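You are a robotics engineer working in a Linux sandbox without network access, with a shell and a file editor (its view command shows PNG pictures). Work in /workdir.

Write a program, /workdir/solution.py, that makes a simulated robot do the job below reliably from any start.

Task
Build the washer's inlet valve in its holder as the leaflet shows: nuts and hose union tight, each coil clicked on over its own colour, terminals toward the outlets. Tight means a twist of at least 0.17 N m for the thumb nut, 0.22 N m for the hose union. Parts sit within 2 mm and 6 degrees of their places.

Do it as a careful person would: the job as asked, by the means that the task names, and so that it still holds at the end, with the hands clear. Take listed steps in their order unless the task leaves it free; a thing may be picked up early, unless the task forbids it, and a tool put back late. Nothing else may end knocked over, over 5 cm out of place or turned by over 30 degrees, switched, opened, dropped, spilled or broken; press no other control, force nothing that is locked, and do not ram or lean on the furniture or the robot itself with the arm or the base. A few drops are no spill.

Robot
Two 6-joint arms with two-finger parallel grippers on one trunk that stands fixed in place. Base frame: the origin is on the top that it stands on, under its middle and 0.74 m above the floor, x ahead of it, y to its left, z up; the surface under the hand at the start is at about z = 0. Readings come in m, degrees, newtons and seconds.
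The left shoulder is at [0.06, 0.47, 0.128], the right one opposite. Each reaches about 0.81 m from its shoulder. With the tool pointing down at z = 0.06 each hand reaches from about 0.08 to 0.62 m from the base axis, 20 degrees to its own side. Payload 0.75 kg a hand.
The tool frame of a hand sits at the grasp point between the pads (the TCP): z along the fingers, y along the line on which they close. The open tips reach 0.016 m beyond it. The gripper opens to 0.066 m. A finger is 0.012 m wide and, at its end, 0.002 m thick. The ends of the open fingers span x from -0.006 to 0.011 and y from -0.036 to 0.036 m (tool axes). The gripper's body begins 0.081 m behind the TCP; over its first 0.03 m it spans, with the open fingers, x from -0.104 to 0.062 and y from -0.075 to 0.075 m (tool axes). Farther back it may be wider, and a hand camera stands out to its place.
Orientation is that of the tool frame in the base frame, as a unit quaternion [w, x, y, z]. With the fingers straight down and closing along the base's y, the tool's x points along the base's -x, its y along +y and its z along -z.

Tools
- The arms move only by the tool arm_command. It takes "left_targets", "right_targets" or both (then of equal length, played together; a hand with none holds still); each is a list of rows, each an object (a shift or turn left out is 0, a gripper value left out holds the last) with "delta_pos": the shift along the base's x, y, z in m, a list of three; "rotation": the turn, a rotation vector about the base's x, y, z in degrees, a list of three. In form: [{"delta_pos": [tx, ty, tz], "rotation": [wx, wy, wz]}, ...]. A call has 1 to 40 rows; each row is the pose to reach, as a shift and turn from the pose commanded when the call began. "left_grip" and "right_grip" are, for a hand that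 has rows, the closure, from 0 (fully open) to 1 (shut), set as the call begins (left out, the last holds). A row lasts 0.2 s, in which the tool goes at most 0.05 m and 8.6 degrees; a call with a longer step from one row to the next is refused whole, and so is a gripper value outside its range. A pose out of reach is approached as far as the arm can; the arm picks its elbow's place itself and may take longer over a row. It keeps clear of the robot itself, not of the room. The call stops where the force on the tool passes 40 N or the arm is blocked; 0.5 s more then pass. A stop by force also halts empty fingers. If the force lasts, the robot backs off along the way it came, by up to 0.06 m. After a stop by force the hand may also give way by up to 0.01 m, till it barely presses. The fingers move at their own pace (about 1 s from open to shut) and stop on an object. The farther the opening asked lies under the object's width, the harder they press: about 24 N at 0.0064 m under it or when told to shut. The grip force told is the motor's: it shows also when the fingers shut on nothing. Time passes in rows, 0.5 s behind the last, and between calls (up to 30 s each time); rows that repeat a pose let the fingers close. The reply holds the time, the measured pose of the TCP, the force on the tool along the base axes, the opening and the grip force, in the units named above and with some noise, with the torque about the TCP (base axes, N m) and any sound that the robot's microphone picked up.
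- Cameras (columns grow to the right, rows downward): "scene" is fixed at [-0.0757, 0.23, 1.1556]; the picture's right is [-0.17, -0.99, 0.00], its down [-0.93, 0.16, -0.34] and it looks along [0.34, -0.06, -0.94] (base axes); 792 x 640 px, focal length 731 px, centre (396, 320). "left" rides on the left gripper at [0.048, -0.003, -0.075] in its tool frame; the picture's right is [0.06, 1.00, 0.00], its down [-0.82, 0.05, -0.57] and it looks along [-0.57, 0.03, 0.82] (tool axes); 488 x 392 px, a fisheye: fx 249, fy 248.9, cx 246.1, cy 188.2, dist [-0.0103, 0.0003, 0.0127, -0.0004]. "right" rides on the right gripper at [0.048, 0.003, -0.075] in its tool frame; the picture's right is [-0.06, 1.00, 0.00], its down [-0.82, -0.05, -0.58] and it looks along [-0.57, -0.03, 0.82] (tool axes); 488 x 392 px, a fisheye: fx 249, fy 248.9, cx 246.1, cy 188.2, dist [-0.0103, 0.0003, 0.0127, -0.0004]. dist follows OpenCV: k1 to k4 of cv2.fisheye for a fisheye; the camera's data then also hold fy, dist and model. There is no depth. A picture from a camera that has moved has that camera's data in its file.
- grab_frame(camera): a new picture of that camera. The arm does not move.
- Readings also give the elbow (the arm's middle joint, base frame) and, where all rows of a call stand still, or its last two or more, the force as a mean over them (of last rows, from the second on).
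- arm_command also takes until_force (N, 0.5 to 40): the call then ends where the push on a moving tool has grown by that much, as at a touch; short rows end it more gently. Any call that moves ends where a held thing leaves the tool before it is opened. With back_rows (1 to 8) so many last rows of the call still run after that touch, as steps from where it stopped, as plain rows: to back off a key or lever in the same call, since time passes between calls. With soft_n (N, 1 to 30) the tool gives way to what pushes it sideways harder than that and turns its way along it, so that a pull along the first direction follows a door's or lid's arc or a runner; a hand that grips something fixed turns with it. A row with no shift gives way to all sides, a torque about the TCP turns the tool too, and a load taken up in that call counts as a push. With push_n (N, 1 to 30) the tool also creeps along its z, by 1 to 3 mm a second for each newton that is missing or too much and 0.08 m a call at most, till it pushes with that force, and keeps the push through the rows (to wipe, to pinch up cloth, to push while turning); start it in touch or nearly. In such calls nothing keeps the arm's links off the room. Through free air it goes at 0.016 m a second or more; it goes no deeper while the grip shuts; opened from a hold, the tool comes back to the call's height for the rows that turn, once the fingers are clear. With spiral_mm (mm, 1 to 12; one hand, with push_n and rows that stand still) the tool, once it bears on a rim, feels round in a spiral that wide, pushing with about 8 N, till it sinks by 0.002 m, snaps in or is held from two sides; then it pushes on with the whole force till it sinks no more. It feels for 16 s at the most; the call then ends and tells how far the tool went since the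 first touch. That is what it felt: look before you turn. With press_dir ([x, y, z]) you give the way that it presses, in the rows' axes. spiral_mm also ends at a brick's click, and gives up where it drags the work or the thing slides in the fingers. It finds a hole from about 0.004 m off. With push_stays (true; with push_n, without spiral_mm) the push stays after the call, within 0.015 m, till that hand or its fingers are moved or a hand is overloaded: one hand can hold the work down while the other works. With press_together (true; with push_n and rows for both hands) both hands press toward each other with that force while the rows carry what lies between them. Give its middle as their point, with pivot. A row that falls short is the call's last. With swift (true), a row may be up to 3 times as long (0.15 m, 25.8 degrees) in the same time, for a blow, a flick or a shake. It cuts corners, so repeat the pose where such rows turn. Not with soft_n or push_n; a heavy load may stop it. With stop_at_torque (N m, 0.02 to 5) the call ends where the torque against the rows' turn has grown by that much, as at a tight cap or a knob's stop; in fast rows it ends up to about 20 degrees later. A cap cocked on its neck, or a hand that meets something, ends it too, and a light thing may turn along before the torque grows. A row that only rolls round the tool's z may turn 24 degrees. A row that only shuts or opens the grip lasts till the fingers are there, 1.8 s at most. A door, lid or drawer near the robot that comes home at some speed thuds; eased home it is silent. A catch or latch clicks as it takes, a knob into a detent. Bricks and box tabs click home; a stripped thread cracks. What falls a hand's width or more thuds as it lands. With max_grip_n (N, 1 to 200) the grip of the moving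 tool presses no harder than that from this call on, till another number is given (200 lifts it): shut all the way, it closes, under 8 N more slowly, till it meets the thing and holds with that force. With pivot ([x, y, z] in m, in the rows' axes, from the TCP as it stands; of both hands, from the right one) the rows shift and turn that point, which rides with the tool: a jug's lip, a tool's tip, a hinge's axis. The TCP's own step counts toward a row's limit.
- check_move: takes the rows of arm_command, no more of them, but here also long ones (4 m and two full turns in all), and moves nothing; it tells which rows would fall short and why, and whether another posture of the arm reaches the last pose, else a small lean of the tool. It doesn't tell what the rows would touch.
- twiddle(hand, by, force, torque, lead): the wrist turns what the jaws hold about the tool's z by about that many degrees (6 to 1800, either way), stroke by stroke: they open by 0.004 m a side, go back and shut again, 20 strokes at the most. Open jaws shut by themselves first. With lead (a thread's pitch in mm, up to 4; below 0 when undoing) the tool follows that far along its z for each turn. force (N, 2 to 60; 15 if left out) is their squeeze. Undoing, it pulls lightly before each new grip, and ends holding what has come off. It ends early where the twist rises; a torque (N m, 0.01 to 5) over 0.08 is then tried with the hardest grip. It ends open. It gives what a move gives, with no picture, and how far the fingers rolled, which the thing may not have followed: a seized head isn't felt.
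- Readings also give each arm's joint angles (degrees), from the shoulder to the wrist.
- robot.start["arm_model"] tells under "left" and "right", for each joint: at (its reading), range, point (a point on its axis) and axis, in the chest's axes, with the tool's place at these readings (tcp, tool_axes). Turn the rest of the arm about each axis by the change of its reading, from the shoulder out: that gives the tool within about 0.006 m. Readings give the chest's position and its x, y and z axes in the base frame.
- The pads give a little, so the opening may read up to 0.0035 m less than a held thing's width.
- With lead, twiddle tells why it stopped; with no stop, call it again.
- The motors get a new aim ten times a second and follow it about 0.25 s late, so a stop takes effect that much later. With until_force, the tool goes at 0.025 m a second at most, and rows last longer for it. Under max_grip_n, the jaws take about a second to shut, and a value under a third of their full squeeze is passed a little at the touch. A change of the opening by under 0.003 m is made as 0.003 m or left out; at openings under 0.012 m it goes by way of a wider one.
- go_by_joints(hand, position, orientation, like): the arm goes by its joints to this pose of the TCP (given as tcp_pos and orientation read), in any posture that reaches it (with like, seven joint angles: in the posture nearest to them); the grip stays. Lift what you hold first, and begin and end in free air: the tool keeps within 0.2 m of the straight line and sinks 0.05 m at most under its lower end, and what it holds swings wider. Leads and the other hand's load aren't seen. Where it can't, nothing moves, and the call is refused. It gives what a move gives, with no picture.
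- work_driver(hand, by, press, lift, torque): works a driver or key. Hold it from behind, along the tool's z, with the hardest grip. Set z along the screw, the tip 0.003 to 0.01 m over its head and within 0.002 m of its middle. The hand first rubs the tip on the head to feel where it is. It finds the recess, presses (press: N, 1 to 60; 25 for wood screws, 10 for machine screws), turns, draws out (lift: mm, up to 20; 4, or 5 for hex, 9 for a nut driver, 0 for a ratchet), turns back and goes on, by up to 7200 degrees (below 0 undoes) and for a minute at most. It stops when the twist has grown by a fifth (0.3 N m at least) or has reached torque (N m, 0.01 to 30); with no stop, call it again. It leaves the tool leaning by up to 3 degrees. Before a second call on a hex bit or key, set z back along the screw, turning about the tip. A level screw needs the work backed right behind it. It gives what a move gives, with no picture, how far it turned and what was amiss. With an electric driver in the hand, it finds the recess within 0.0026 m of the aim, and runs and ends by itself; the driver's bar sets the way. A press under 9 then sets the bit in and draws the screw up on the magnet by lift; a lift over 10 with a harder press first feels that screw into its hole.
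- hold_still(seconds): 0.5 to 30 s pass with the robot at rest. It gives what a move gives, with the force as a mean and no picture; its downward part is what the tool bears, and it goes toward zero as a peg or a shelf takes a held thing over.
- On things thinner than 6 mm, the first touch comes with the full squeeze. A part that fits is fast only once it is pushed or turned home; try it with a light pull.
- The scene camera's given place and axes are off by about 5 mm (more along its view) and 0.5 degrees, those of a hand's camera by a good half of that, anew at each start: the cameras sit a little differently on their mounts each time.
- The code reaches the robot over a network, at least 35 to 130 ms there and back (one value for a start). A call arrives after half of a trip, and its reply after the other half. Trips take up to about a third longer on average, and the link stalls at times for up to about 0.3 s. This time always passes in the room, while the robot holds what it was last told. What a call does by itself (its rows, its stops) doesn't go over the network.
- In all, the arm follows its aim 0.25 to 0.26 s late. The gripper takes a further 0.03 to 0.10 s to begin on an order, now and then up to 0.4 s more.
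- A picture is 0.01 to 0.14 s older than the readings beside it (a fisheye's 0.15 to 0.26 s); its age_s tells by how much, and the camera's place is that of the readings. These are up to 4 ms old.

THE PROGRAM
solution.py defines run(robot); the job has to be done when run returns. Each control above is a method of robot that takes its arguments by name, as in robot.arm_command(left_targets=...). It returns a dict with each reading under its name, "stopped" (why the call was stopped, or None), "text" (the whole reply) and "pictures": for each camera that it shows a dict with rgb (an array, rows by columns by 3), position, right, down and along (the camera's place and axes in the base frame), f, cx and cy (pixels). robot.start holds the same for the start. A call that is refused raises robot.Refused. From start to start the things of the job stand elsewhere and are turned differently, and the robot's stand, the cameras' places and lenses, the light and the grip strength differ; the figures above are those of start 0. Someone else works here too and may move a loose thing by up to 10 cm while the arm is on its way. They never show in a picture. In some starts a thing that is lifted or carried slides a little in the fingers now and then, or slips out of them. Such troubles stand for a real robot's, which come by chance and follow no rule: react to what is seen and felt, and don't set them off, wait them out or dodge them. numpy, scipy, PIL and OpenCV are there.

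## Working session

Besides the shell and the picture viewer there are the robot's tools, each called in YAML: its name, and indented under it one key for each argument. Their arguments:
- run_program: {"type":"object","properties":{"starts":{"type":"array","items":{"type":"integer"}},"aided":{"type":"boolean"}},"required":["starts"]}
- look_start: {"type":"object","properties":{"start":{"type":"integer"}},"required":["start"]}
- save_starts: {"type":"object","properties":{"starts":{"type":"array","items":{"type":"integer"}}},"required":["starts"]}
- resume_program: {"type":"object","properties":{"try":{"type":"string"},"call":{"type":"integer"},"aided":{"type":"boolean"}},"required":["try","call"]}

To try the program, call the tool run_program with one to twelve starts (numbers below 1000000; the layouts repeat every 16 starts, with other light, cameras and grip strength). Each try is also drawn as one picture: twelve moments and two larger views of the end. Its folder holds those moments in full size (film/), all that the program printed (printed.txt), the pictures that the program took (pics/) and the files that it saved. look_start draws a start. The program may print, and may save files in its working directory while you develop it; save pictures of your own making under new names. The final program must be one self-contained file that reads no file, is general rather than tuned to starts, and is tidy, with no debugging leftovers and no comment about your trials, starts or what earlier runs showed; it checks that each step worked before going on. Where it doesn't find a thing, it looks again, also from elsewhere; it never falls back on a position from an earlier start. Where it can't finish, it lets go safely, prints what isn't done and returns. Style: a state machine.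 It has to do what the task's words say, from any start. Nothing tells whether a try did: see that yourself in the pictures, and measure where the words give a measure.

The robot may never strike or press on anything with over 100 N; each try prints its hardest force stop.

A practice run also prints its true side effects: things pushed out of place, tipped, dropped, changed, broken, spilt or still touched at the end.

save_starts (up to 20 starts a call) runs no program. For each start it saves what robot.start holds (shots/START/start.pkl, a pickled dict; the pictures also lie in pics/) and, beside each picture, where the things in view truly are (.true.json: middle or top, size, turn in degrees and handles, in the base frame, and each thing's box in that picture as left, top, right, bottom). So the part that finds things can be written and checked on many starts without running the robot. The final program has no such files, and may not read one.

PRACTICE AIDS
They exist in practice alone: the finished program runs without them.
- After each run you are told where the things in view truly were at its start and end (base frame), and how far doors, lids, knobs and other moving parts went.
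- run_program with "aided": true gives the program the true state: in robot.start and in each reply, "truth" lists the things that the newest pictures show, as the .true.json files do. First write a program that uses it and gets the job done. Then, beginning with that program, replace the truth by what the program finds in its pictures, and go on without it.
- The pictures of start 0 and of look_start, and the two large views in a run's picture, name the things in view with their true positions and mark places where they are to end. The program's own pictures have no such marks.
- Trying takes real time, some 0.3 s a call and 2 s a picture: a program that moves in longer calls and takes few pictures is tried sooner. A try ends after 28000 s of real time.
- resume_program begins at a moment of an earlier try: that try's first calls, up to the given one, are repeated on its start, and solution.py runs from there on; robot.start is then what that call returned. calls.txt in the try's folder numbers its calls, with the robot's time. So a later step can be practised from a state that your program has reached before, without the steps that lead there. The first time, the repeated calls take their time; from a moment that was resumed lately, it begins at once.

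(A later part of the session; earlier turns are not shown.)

```bash
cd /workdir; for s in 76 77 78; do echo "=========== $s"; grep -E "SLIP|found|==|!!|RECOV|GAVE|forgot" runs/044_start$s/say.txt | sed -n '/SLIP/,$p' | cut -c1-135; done
```

```text
=========== 76
171/340 SLIP left diaphragm 9 12 [299.47 112.84  77.69]
177/347 !! left diaphragm: it is not home yet
201/385 == left guide tube left 0.02942  r 0.48 0.42 lean 0.01456 0.03551 tilt 0.01456 0.03551
215/406 SLIP left guide tube 8 13 [297.4  115.72 140.35]
233/436 !! left guide tube: it is not in its seat
259/512 found guide tube [320.7 329.5  16.4] y94.2 s0.65
259/512 == left guide tube left 0.02942  r 0.24 0.42 lean 0.01407 0.03551 tilt 0.01407 0.03551
262/531 RECOVERED guide tube [207.3 276.7   0. ] y-60.0 s0.70 [('guide tube', [0.202, 0.277, 0.021], -117.0, 0)]
262/531 == left thumb nut left 1.24  r 0.58 0.39 lean 0.006413 0.03551 tilt 0.006413 0.03551
280/566 SLIP left thumb nut 4 18 [412.06  48.7  112.9 ]
295/594 found thumb nut [456.9  89.1  13.8] y180.0 s0.64
295/594 == left thumb nut left 1.33 relay r 0.55 0.36 lean 34.00 48.00 tilt 180.00 98.00
327/663 found thumb nut [418.6 445.6  10.7] y130.4 s0.64
327/663 == left thumb nut right 0.35 relay r 0.51 0.48 lean 0.009102 0 tilt 0.009102 0
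331/679 RECOVERED thumb nut [408.1 -97.   -0. ] y45.0 s0.81 []
331/679 == right thumb nut left 2.49 relay r 0.36 0.37 lean 42.00 40.00 tilt 90.02 8.02
366/754 found thumb nut [414.  381.9   0. ] y-0.0 s0.73
366/754 == right thumb nut left 0.35  r 0.36 0.53 lean 0.006757 0.03551 tilt 0.006757 0.03551
379/779 SLIP right thumb nut 11 22 [391.51 140.25 125.94]
394/805 found thumb nut [414.2 217.4  -0. ] y-0.0 s0.74
394/805 == right thumb nut left 0.35  r 0.44 0.53 lean 0.005222 0.03551 tilt 0.005222 0.03551
397/817 RECOVERED thumb nut [414.4 217.2  -0.1] y-0.0 s0.74 []
397/817 == strainer left 1.23  r 0.18 0.49 lean 0.004292 0.03551 tilt 0.004292 0.03551
410/838 SLIP strainer 10 16 [351.39 109.77 138.38]
425/865 found strainer [328.8 249.    8.6] y-74.1 s0.53
425/865 == strainer left 3.15 relay r 0.35 0.35 lean 34.02 46.00 tilt 78.12 1.88
461/953 found strainer [138.2 127.9   0.1] y-0.0 s0.52
461/953 == strainer left 0.78  r 0.35 0.49 lean 0.01362 0.03551 tilt 0.01362 0.03551
464/975 RECOVERED strainer [138.6 128.    0.1] y-75.0 s0.52 [('inlet strainer', [0.133, 0.128, 0.014], 101.0, 0)]
464/975 == hose union right 0.39 relay r 0.47 0.48 lean 0.0371 0 tilt 0.0371 0
476/997 SLIP hose union 4 20 [ 414.03 -166.13  121.  ]
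491/1025 found hose union [ 468.8 -268.1   17.6] y103.0 s0.56
491/1025 == hose union right 1.01 relay r 0.46 0.35 lean 34.00 48.00 tilt 90.00 8.00
528/1120 found hose union [ 391.  -361.    -0.2] y-0.0 s0.62
528/1120 == hose union right 0.39 relay r 0.35 0.48 lean 0.05904 0 tilt 0.05904 0
531/1145 RECOVERED hose union [ 390.7 -360.9    0.1] y30.0 s0.62 []
531/1145 == middle coil right 0.19 relay r 0.43 0.48 lean 0.01725 0 tilt 0.01725 0
543/1163 SLIP middle coil 6 14 [195.28 -19.37 140.68]
558/1188 found coil [267.6 -72.7  15.1] y154.4 s0.68
558/1188 == middle coil right 3.63 relay r 0.45 0.30 lean 0.01584 1.708e-06 tilt 90.01 90.01
595/1282 found coil [  54.5 -170.8   15.1] y-142.3 s0.71
595/1282 == middle coil left 2.36 relay r 0.64 0.34 lean 34.00 40.00 tilt 89.99 15.99
630/1378 found coil [ 58.8 130.2  26.1] y-178.9 s0.73
630/1378 == middle coil left 1.09 relay r 0.34 0.39 lean 40.00 48.00 tilt 179.99 92.01
665/1457 found coil [408.  297.5  15.1] y102.8 s0.66
665/1457 == middle coil left 0.86 relay r 0.39 0.37 lean 40.00 48.00 tilt 90.01 2.01
697/1546 found coil [427.6 439.8  -0.1] y130.5 s0.70
697/1546 == middle coil left 0.41  r 0.37 0.46 lean 0.01851 0.03551 tilt 0.01851 0.03551
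700/1566 RECOVERED coil [427.6 440.   -0. ] y131.0 s0.70 [('yellow coil', [0.425, 0.443, 0.013], 131.0, 0)]
700/1566 == left coil right 0.19 relay r 0.39 0.48 lean 0.01258 0 tilt 0.01258 0
712/1588 SLIP left coil 10 20 [249.61 -54.32 141.04]
727/1614 found coil [ 315.3 -119.4   -0.1] y-81.5 s0.83
727/1614 == left coil right 0.20 relay r 0.43 0.48 lean 0.009024 0 tilt 0.009024 0
730/1652 RECOVERED coil [ 315.5 -118.9   -0. ] y-81.6 s0.83 [('red coil', [0.306, -0.119, 0.013], -82.0, 0)]
730/1652 == right coil right 0.66  r 0.38 0.56 lean 0.005148 0.03551 tilt 0.005148 0.03551
741/1669 SLIP right coil 5 15 [ 343.22 -106.98  140.95]
756/1694 found coil [ 343.5 -191.7   26. ] y78.9 s0.79
756/1694 == right coil right 1.67 relay r 0.40 0.39 lean 34.00 54.00 tilt 179.99 92.01
790/1786 found coil [ 398.1 -267.1   14.9] y-137.5 s0.71
790/1786 == right coil right 2.04 relay r 0.39 0.39 lean 26.02 48.00 tilt 90.19 16.19
826/1873 found coil [ 387.3 -253.4    0.1] y-13.5 s0.74
826/1873 == right coil right 0.65  r 0.39 0.56 lean 0.01234 0.03551 tilt 0.01234 0.03551
829/1905 RECOVERED coil [ 386.9 -253.3   -0.1] y-13.5 s0.74 [('green coil', [0.381, -0.257, 0.013], -13.0, 0)]
829/1905 !! The valve is built.
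=========== 77
160/324 SLIP left diaphragm 8 13 [296.99 114.71 131.07]
178/353 !! left diaphragm: it is not in its seat
192/382 found diaphragm [218.  162.   11.8] y90.0 s0.62
192/382 == left diaphragm left 6.29 relay r 0.35 0.38 lean 26.00 54.00 tilt 113.00 33.00
228/475 found diaphragm [437.  400.4  -0.1] y0.0 s0.84
228/475 == left diaphragm left 2.68  r 0.24 0.42 lean 0.01096 0.11 tilt 0.01096 0.11
231/491 RECOVERED diaphragm [216.8 292.1   0.1] y-45.0 s0.85 [('diaphragm', [0.211, 0.293, 0.008], -90.0, 0)]
231/491 == left guide tube left 0.004171  r 0.34 0.42 lean 0.04532 0.11 tilt 0.04532 0.11
242/507 SLIP left guide tube 2 11 [319.72 223.19 144.  ]
257/534 found guide tube [147.2 143.6  16.3] y-161.6 s0.75
257/534 == left guide tube left 4.52 relay r 0.34 0.32 lean 42.00 40.00 tilt 102.07 20.07
286/610 found guide tube [ 61.  147.4  -0.2] y-0.0 s0.76
286/610 == left guide tube left 0.00406  r 0.30 0.42 lean 0.0344 0.11 tilt 0.0344 0.11
289/622 RECOVERED guide tube [318.  311.4   0.1] y-30.0 s0.76 [('guide tube', [0.312, 0.313, 0.021], -90.0, 0)]
289/622 == left thumb nut right 0.35 relay r 0.51 0.48 lean 0.005681 0 tilt 0.005681 0
303/646 SLIP left thumb nut 6 18 [299.78 -34.87 118.55]
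318/672 found thumb nut [370.  -69.7  -0. ] y0.0 s0.73
318/672 == left thumb nut right 0.51 relay r 0.51 0.48 lean 0.004522 0 tilt 0.004522 0
321/687 RECOVERED thumb nut [370.  -69.6  -0.1] y45.0 s0.73 []
321/687 == right thumb nut right 0.35  r 0.50 0.52 lean 0.006107 0.11 tilt 0.006107 0.11
335/707 SLIP right thumb nut 4 15 [ 403.07 -102.94  129.94]
350/734 found thumb nut [ 444.8 -161.5   -0. ] y0.0 s0.76
350/734 == right thumb nut right 0.35  r 0.49 0.52 lean 0.003707 0.11 tilt 0.003707 0.11
353/746 RECOVERED thumb nut [ 444.9 -161.1   -0.1] y45.0 s0.76 []
353/746 == strainer left 1.59  r 0.15 0.49 lean 15.00 15.11 tilt 0.007298 0.11
366/768 SLIP strainer 3 17 [219.91 329.32 134.26]
381/795 forgot diaphragm [161.  318.1  -0. ] y-0.0 s0.80
393/836 found diaphragm [166.5 316.9  15.7] y-180.0 s0.42
393/836 found strainer [180.4 397.7   8. ] y44.6 s0.75
393/836 == strainer left 3.40 relay r 0.14 0.40 lean 40.01 34.00 tilt 76.70 2.70
394/849 !! strainer: the left arm was stopped: out of reach
409/878 found strainer [180.6 397.8   8.3] y44.6 s0.72
409/878 == strainer left 6.97 relay r 0.14 0.40 lean 40.01 34.00 tilt 76.35 2.35
410/886 !! strainer: the left arm was stopped: out of reach
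425/915 found strainer [181.  397.6   9.3] y44.6 s0.76
425/915 == strainer left 7.63 relay r 0.14 0.33 lean 54.00 26.00 tilt 76.86 3.14
426/931 !! strainer: the left arm was stopped: out of reach
547/1160 forgot plunger [ 145.5 -160.1    5. ] y69.6 s0.49
547/1160 forgot plunger [173.2 -85.1   5.1] y69.6 s0.59
547/1160 forgot plunger [ 159.4 -122.6    5. ] y69.6 s0.55
547/1160 forgot diaphragm [166.7 317.   15.7] y-180.0 s0.32
547/1160 found diaphragm [161.1 318.1   0.1] y-0.0 s0.80
547/1160 found strainer [180.2 398.2   8.3] y44.9 s0.65
547/1160 found plunger [173.2 -85.2   5.1] y69.6 s0.59 plunger [ 159.4 -122.8    5. ] y69.6 s0.54 plunger [ 145.3 -160.3    5. ] y69.6 
547/1160 == strainer left 7.44 relay r 0.14 0.40 lean 40.00 34.00 tilt 75.01 1.01
549/1197 !! strainer: the left arm was stopped: out of reach
549/1197 GAVE UP
551/1200 == hose union right 0.39 relay r 0.35 0.48 lean 0.03019 0 tilt 0.03019 0
567/1228 SLIP hose union 2 17 [ 307.64 -206.8   124.02]
689/1463 forgot plunger [173.3 -85.    5.1] y69.6 s0.58
689/1463 forgot plunger [ 159.4 -122.7    5. ] y69.6 s0.56
689/1463 forgot plunger [ 145.5 -160.3    4.9] y69.6 s0.50
689/1463 found hose union [ 250.2 -338.1   17.5] y-18.9 s0.46
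689/1463 found plunger [173.3 -85.1   5.1] y69.5 s0.58 plunger [ 159.4 -122.7    5. ] y69.5 s0.56 plunger [ 145.5 -160.3    5. ] y69.5 
689/1463 == hose union right 1.95 relay r 0.23 0.35 lean 26.00 48.00 tilt 90.01 16.01
725/1567 found hose union [ 223.  -157.9   -0.3] y-0.0 s0.57
725/1567 == hose union right 0.39 relay r 0.35 0.48 lean 0.00935 0 tilt 0.00935 0
728/1604 RECOVERED hose union [ 222.8 -157.6   -0. ] y30.0 s0.57 []
728/1604 == middle coil right 0.27 relay r 0.47 0.48 lean 0.01757 0 tilt 0.01757 0
740/1623 SLIP middle coil 4 14 [254.77 -40.24 138.79]
755/1648 found coil [ 288.1 -182.4   -0. ] y-96.0 s0.72
755/1648 !! middle coil: no hand can bring it from where it is
862/1867 forgot plunger [173.1 -85.1   5.1] y69.5 s0.59
862/1867 forgot plunger [ 159.3 -122.5    5.1] y69.5 s0.54
862/1867 forgot plunger [ 145.5 -160.1    5. ] y69.5 s0.50
862/1867 forgot coil [ 300.5 -163.4   -0.3] y-124.4 s0.05
862/1867 found coil [ 286.5 -111.5   15.1] y-105.0 s0.65
862/1867 found plunger [173.1 -85.2   5.2] y69.6 s0.59 plunger [ 159.2 -122.6    5.1] y69.6 s0.54 plunger [ 145.4 -160.1    5. ] y69.6 
862/1867 == middle coil right 2.01 relay r 0.42 0.42 lean 40.00 48.00 tilt 90.01 2.01
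899/1978 found coil [ 377.9 -192.6    0.1] y-49.6 s0.74
899/1978 == middle coil right 0.16 relay r 0.42 0.48 lean 0.003273 0 tilt 0.003273 0
902/2015 RECOVERED coil [ 377.7 -192.4    0.2] y-49.6 s0.74 [('yellow coil', [0.373, -0.193, 0.013], -49.0, 0)]
902/2015 == left coil right 0.17 relay r 0.34 0.48 lean 0.032 0 tilt 0.032 0
913/2033 SLIP left coil 12 20 [191.4  -21.85 139.97]
928/2057 forgot plunger [173.2 -84.8   5.2] y69.6 s0.41
928/2057 found coil [200.5 -48.5  26. ] y-80.6 s0.74
928/2057 found plunger [173.3 -84.9   5.2] y69.5 s0.41
928/2057 == left coil right 2.33 relay r 0.44 0.38 lean 34.00 54.00 tilt 179.97 92.01
966/2157 found coil [ 402.5 -297.1   15.2] y28.6 s0.57
966/2157 == left coil right 0.86 relay r 0.38 0.39 lean 40.00 48.00 tilt 90.00 2.00
998/2240 found coil [ 414.4 -301.4   -0. ] y-20.4 s0.70
998/2240 == left coil right 0.18 relay r 0.39 0.48 lean 0.001779 0 tilt 0.001779 0
1001/2268 RECOVERED coil [ 414.2 -301.4   -0.2] y-20.1 s0.70 [('red coil', [0.412, -0.302, 0.013], -20.0, 0)]
1001/2268 == right coil right 0.69  r 0.37 0.56 lean 0.00986 0.11 tilt 0.00986 0.11
1013/2290 SLIP right coil 17 47 [318.   -83.51 158.3 ]
1135/2534 forgot plunger [ 159.3 -122.7    5.1] y69.6 s0.55
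1135/2534 forgot plunger [ 145.5 -160.1    4.9] y69.6 s0.49
1135/2534 forgot plunger [173.3 -85.    5.2] y69.5 s0.56
1135/2534 found coil [ 236.1 -260.2   25.7] y94.5 s0.76
1135/2534 found plunger [173.2 -85.2   5.2] y69.6 s0.56 plunger [ 159.3 -122.8    5. ] y69.6 s0.54 plunger [ 145.5 -160.3    4.9] y69.6
1135/2534 == right coil right 1.60 relay r 0.27 0.33 lean 40.00 48.00 tilt 179.98 92.01
1168/2636 found coil [ 295.1 -241.1   15.1] y-0.2 s0.56
1168/2636 == right coil right 0.94 relay r 0.33 0.33 lean 34.00 48.00 tilt 90.01 8.01
1201/2722 found coil [ 295.1 -226.3   -0.1] y0.6 s0.69
1201/2722 == right coil right 0.67  r 0.34 0.56 lean 0.002501 0.11 tilt 0.002501 0.11
1204/2751 RECOVERED coil [ 295.  -226.    -0.2] y0.6 s0.69 [('green coil', [0.294, -0.228, 0.013], 1.0, 0)]
1204/2751 !! The valve is built.
=========== 78
164/319 SLIP left diaphragm 1 13 [ 90.16 181.38 124.42]
179/344 found diaphragm [ 90.  187.8   0. ] y-0.0 s0.72
179/344 == left diaphragm left 2.68  r 0.28 0.38 lean 0.004031 0.11 tilt 0.004031 0.11
182/366 RECOVERED diaphragm [ 90.  187.8  -0. ] y-90.0 s0.72 [('diaphragm', [0.086, 0.19, 0.008], -116.0, 0)]
182/366 == left guide tube left 0.004345  r 0.33 0.38 lean 0.04878 0.11 tilt 0.04878 0.11
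185/373 !! left guide tube: it is no longer where it was
200/399 found guide tube [373.6 215.6   0.1] y0.0 s0.70
200/399 == left guide tube left 0.007229  r 0.23 0.38 lean 0.007808 0.11 tilt 0.007808 0.11
213/434 SLIP left guide tube 7 12 [196.65 117.01 142.24]
219/440 !! left guide tube: it is not home yet
241/475 !! left guide tube: it is not felt at its seat
247/482 !! left guide tube: it is not home yet
259/501 !! left guide tube: it is not felt at its seat
265/508 !! left guide tube: it is not home yet
265/508 GAVE UP
267/510 == left thumb nut right 0.35 relay r 0.44 0.55 lean 0.005933 1.909e-06 tilt 0.005933 1.909e-06
280/534 SLIP left thumb nut 9 13 [342.44   1.3   71.24]
296/566 found thumb nut [462.9  -2.7  13.8] y180.0 s0.58
296/566 == left thumb nut right 0.35 relay r 0.49 0.55 lean 0.005676 1.909e-06 tilt 0.005676 1.909e-06
300/584 RECOVERED thumb nut [346.  -75.3   0.2] y60.0 s0.72 []
300/584 == right thumb nut left 1.35 relay r 0.62 0.35 lean 34.00 48.00 tilt 180.00 98.00
339/661 found thumb nut [347.  271.5  10.8] y-171.5 s0.60
339/661 == right thumb nut left 3.47 relay r 0.35 0.31 lean 20.00 20.00 tilt 90.01 90.00
370/731 found thumb nut [289.4 269.3  10.8] y-130.3 s0.64
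370/731 == right thumb nut left 2.17 relay r 0.30 0.34 lean 42.00 40.00 tilt 90.01 8.01
399/795 found thumb nut [ 28.  128.4   0. ] y-0.0 s0.75
399/795 == right thumb nut left 0.36  r 0.34 0.49 lean 0.004438 0.11 tilt 0.004438 0.11
414/822 SLIP right thumb nut 5 15 [ 88.66  63.27 123.88]
429/849 found thumb nut [ 39.8 113.2   0.2] y0.0 s0.73
429/849 == right thumb nut left 0.35  r 0.36 0.49 lean 0.001136 0.11 tilt 0.001136 0.11
432/861 RECOVERED thumb nut [ 40.  112.9   0.1] y-45.0 s0.73 []
432/861 == strainer left 1.53  r 0.15 0.44 lean 15.00 15.10 tilt 0.001444 0.11
443/879 SLIP strainer 4 18 [ 56.11 242.01 133.21]
565/1107 forgot plunger [ 109.7 -171.6    4.9] y88.0 s0.63
565/1107 forgot plunger [ 110.1 -131.2    4.8] y88.0 s0.65
565/1107 forgot plunger [112.5 -91.7   5. ] y88.0 s0.65
565/1107 found plunger [112.5 -91.5   5.1] y88.0 s0.66 plunger [ 111.1 -131.5    5.1] y88.0 s0.65 plunger [ 109.8 -171.5    5. ] y88.0 
565/1107 !! strainer: not found
686/1369 forgot plunger [112.4 -91.6   5.1] y88.0 s0.56
686/1369 forgot plunger [ 110.9 -131.2    5.1] y88.0 s0.55
686/1369 forgot plunger [ 108.7 -171.3    4.9] y88.0 s0.59
686/1369 found plunger [ 109.4 -171.5    4.9] y88.0 s0.57 plunger [112.3 -91.6   5. ] y88.0 s0.56 plunger [ 110.9 -131.3    5. ] y88.0 
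686/1369 !! strainer: not found
686/1369 GAVE UP
686/1369 == hose union right 0.39 relay r 0.42 0.55 lean 0.06102 0 tilt 0.06102 0
699/1417 SLIP hose union 4 13 [348.41 -67.07 128.63]
821/1657 forgot plunger [ 110.1 -171.7    5. ] y88.0 s0.63
821/1657 forgot plunger [112.3 -91.7   5. ] y88.0 s0.65
821/1657 forgot plunger [ 110.9 -131.4    4.9] y88.0 s0.64
821/1657 found hose union [ 420.3 -285.2   17.5] y132.0 s0.66
821/1657 found plunger [112.4 -91.7   5. ] y88.0 s0.65 plunger [ 111.  -131.6    5. ] y88.0 s0.64 plunger [ 109.7 -171.6    4.9] y88.0 
821/1657 == hose union right 0.69 relay r 0.40 0.39 lean 40.00 48.00 tilt 90.02 2.02
854/1755 found hose union [ 339.1 -203.    -0.2] y-0.0 s0.67
854/1755 == hose union right 0.39 relay r 0.39 0.55 lean 0.02385 0 tilt 0.02385 0
857/1790 RECOVERED hose union [ 339.  -203.1    0. ] y45.0 s0.67 []
857/1790 == middle coil right 1.43  r 0.41 0.56 lean 0.007829 0.11 tilt 0.007829 0.11
869/1812 SLIP middle coil 31 41 [205.6   63.5  150.87]
885/1845 found coil [207.4  53.9  36.1] y-84.9 s0.72
885/1845 == middle coil left 0.64  r 0.44 0.41 lean 1.13 0.11 tilt 1.13 0.11
888/1879 RECOVERED coil [207.5  54.   36. ] y-85.0 s0.72 [('valve body', [0.209, 0.08, 0.036], -90.0, 0), ('yellow coil', [0.199, 0.055
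888/1879 == left coil right 0.34 relay r 0.27 0.55 lean 0.02649 0 tilt 0.02649 0
905/1904 SLIP left coil 6 17 [ 323.48 -130.88  137.71]
920/1929 found coil [ 283.6 -223.     0. ] y-74.2 s0.90
920/1929 == left coil right 0.34 relay r 0.33 0.55 lean 0.000577 0 tilt 0.000577 0
923/1967 RECOVERED coil [ 283.5 -222.7   -0.1] y-74.3 s0.90 [('red coil', [0.276, -0.223, 0.013], -74.0, 0)]
923/1967 == right coil right -0.22 relay r 0.33 0.31 lean 20.00 20.00 tilt 0.03297 0.02608
957/2028 found coil [ 330.  -325.    -0.1] y-62.9 s0.87
957/2028 == right coil right -0.24 relay r 0.31 0.39 lean 0.009477 1.708e-06 tilt 0.01125 0.006062
988/2106 found coil [ 413.6 -301.8    0. ] y-64.6 s0.87
988/2106 == right coil right -0.24 relay r 0.39 0.39 lean 0.01052 nan tilt 0.01209 0.005962
1020/2191 found coil [ 415.1 -301.2    0. ] y-65.0 s0.84
1020/2191 == right coil right -0.24 relay r 0.39 0.39 lean 0.00146 2.091e-06 tilt 0.003225 0.002876
1052/2277 found coil [ 415.8 -300.5    0.1] y-65.0 s0.86
1052/2277 == right coil right -0.24 relay r 0.39 0.39 lean 0.001811 8.538e-07 tilt 0.002018 0.0008885
1085/2363 found coil [ 414.4 -301.3    0. ] y-65.1 s0.83
1085/2363 == right coil right -0.24 relay r 0.39 0.39 lean 0.00954 1.708e-06 tilt 0.01013 0.00341
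1119/2449 found coil [ 414.4 -302.7    0.2] y-64.8 s0.87
1119/2449 == right coil right -0.24 relay r 0.39 0.39 lean 0.01188 nan tilt 0.01381 0.007043
1139/2512 GAVE UP
1142/2516 !! The valve is built.
```

```bash
cd /workdir; ls; cat mk.sh; wc -l src/*.py; ls runs | tail -8
```

```text
__pycache__
an.py
an5.py
ba.py
cal0.pkl
cal10.pkl
ck.py
dev.py
ds.py
ed.py
ef.py
ef2.py
ef3.py
ef4.py
errfit.py
exp
fs.py
geo.py
gm.py
hh.py
ih.py
ihs.py
jobs
kin.py
mk.sh
mont.py
mount0.pkl
off.py
pics
plot.py
rm.py
rp.py
runs
sc.py
sfm.py
shots
show.py
solution.py
sr.py
src
src_bak10
src_bak11
src_bak12
src_bak13
src_bak14
src_bak7
src_bak8
src_bak9
st.py
start0
sv.py
t.py
t10.py
t11.py
t12.py
t13.py
t14.py
t15.py
t16.py
t17.py
t18.py
t19.py
t2.py
t20.py
t21.py
t22.py
t23.py
t24.py
t25.py
t26.py
t27.py
t28.py
t29.py
t3.py
t30.py
t4.py
t5.py
t6.py
t7.py
t8.py
t9.py
tc.py
tr.py
tt.py
v
zoom.py
#!/bin/bash
cd /workdir
if [ "$1" = final ]; then cat src/*.py | grep -v "# DEV" > solution.py; else (cat src/*.py | sed 's/^def run(robot)/def main(robot)/'; cat exp/rec.py "$@") > solution.py; fi
python3 -m py_compile solution.py
python3 -c "import runpy; runpy.run_path(\"solution.py\")"
    77 src/a_head.py
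   118 src/b_shapes.py
    77 src/c_view.py
   417 src/d_arm.py
   142 src/e_calib.py
   134 src/f_kinds.py
   177 src/g_see.py
   234 src/h_room.py
    55 src/i_steps.py
   188 src/j_find.py
   587 src/k_job.py
     4 src/z_run.py
  2210 total
043_start74
043_start75
044_start76
044_start77
044_start78
044_start79
044_start80
044_start81
```

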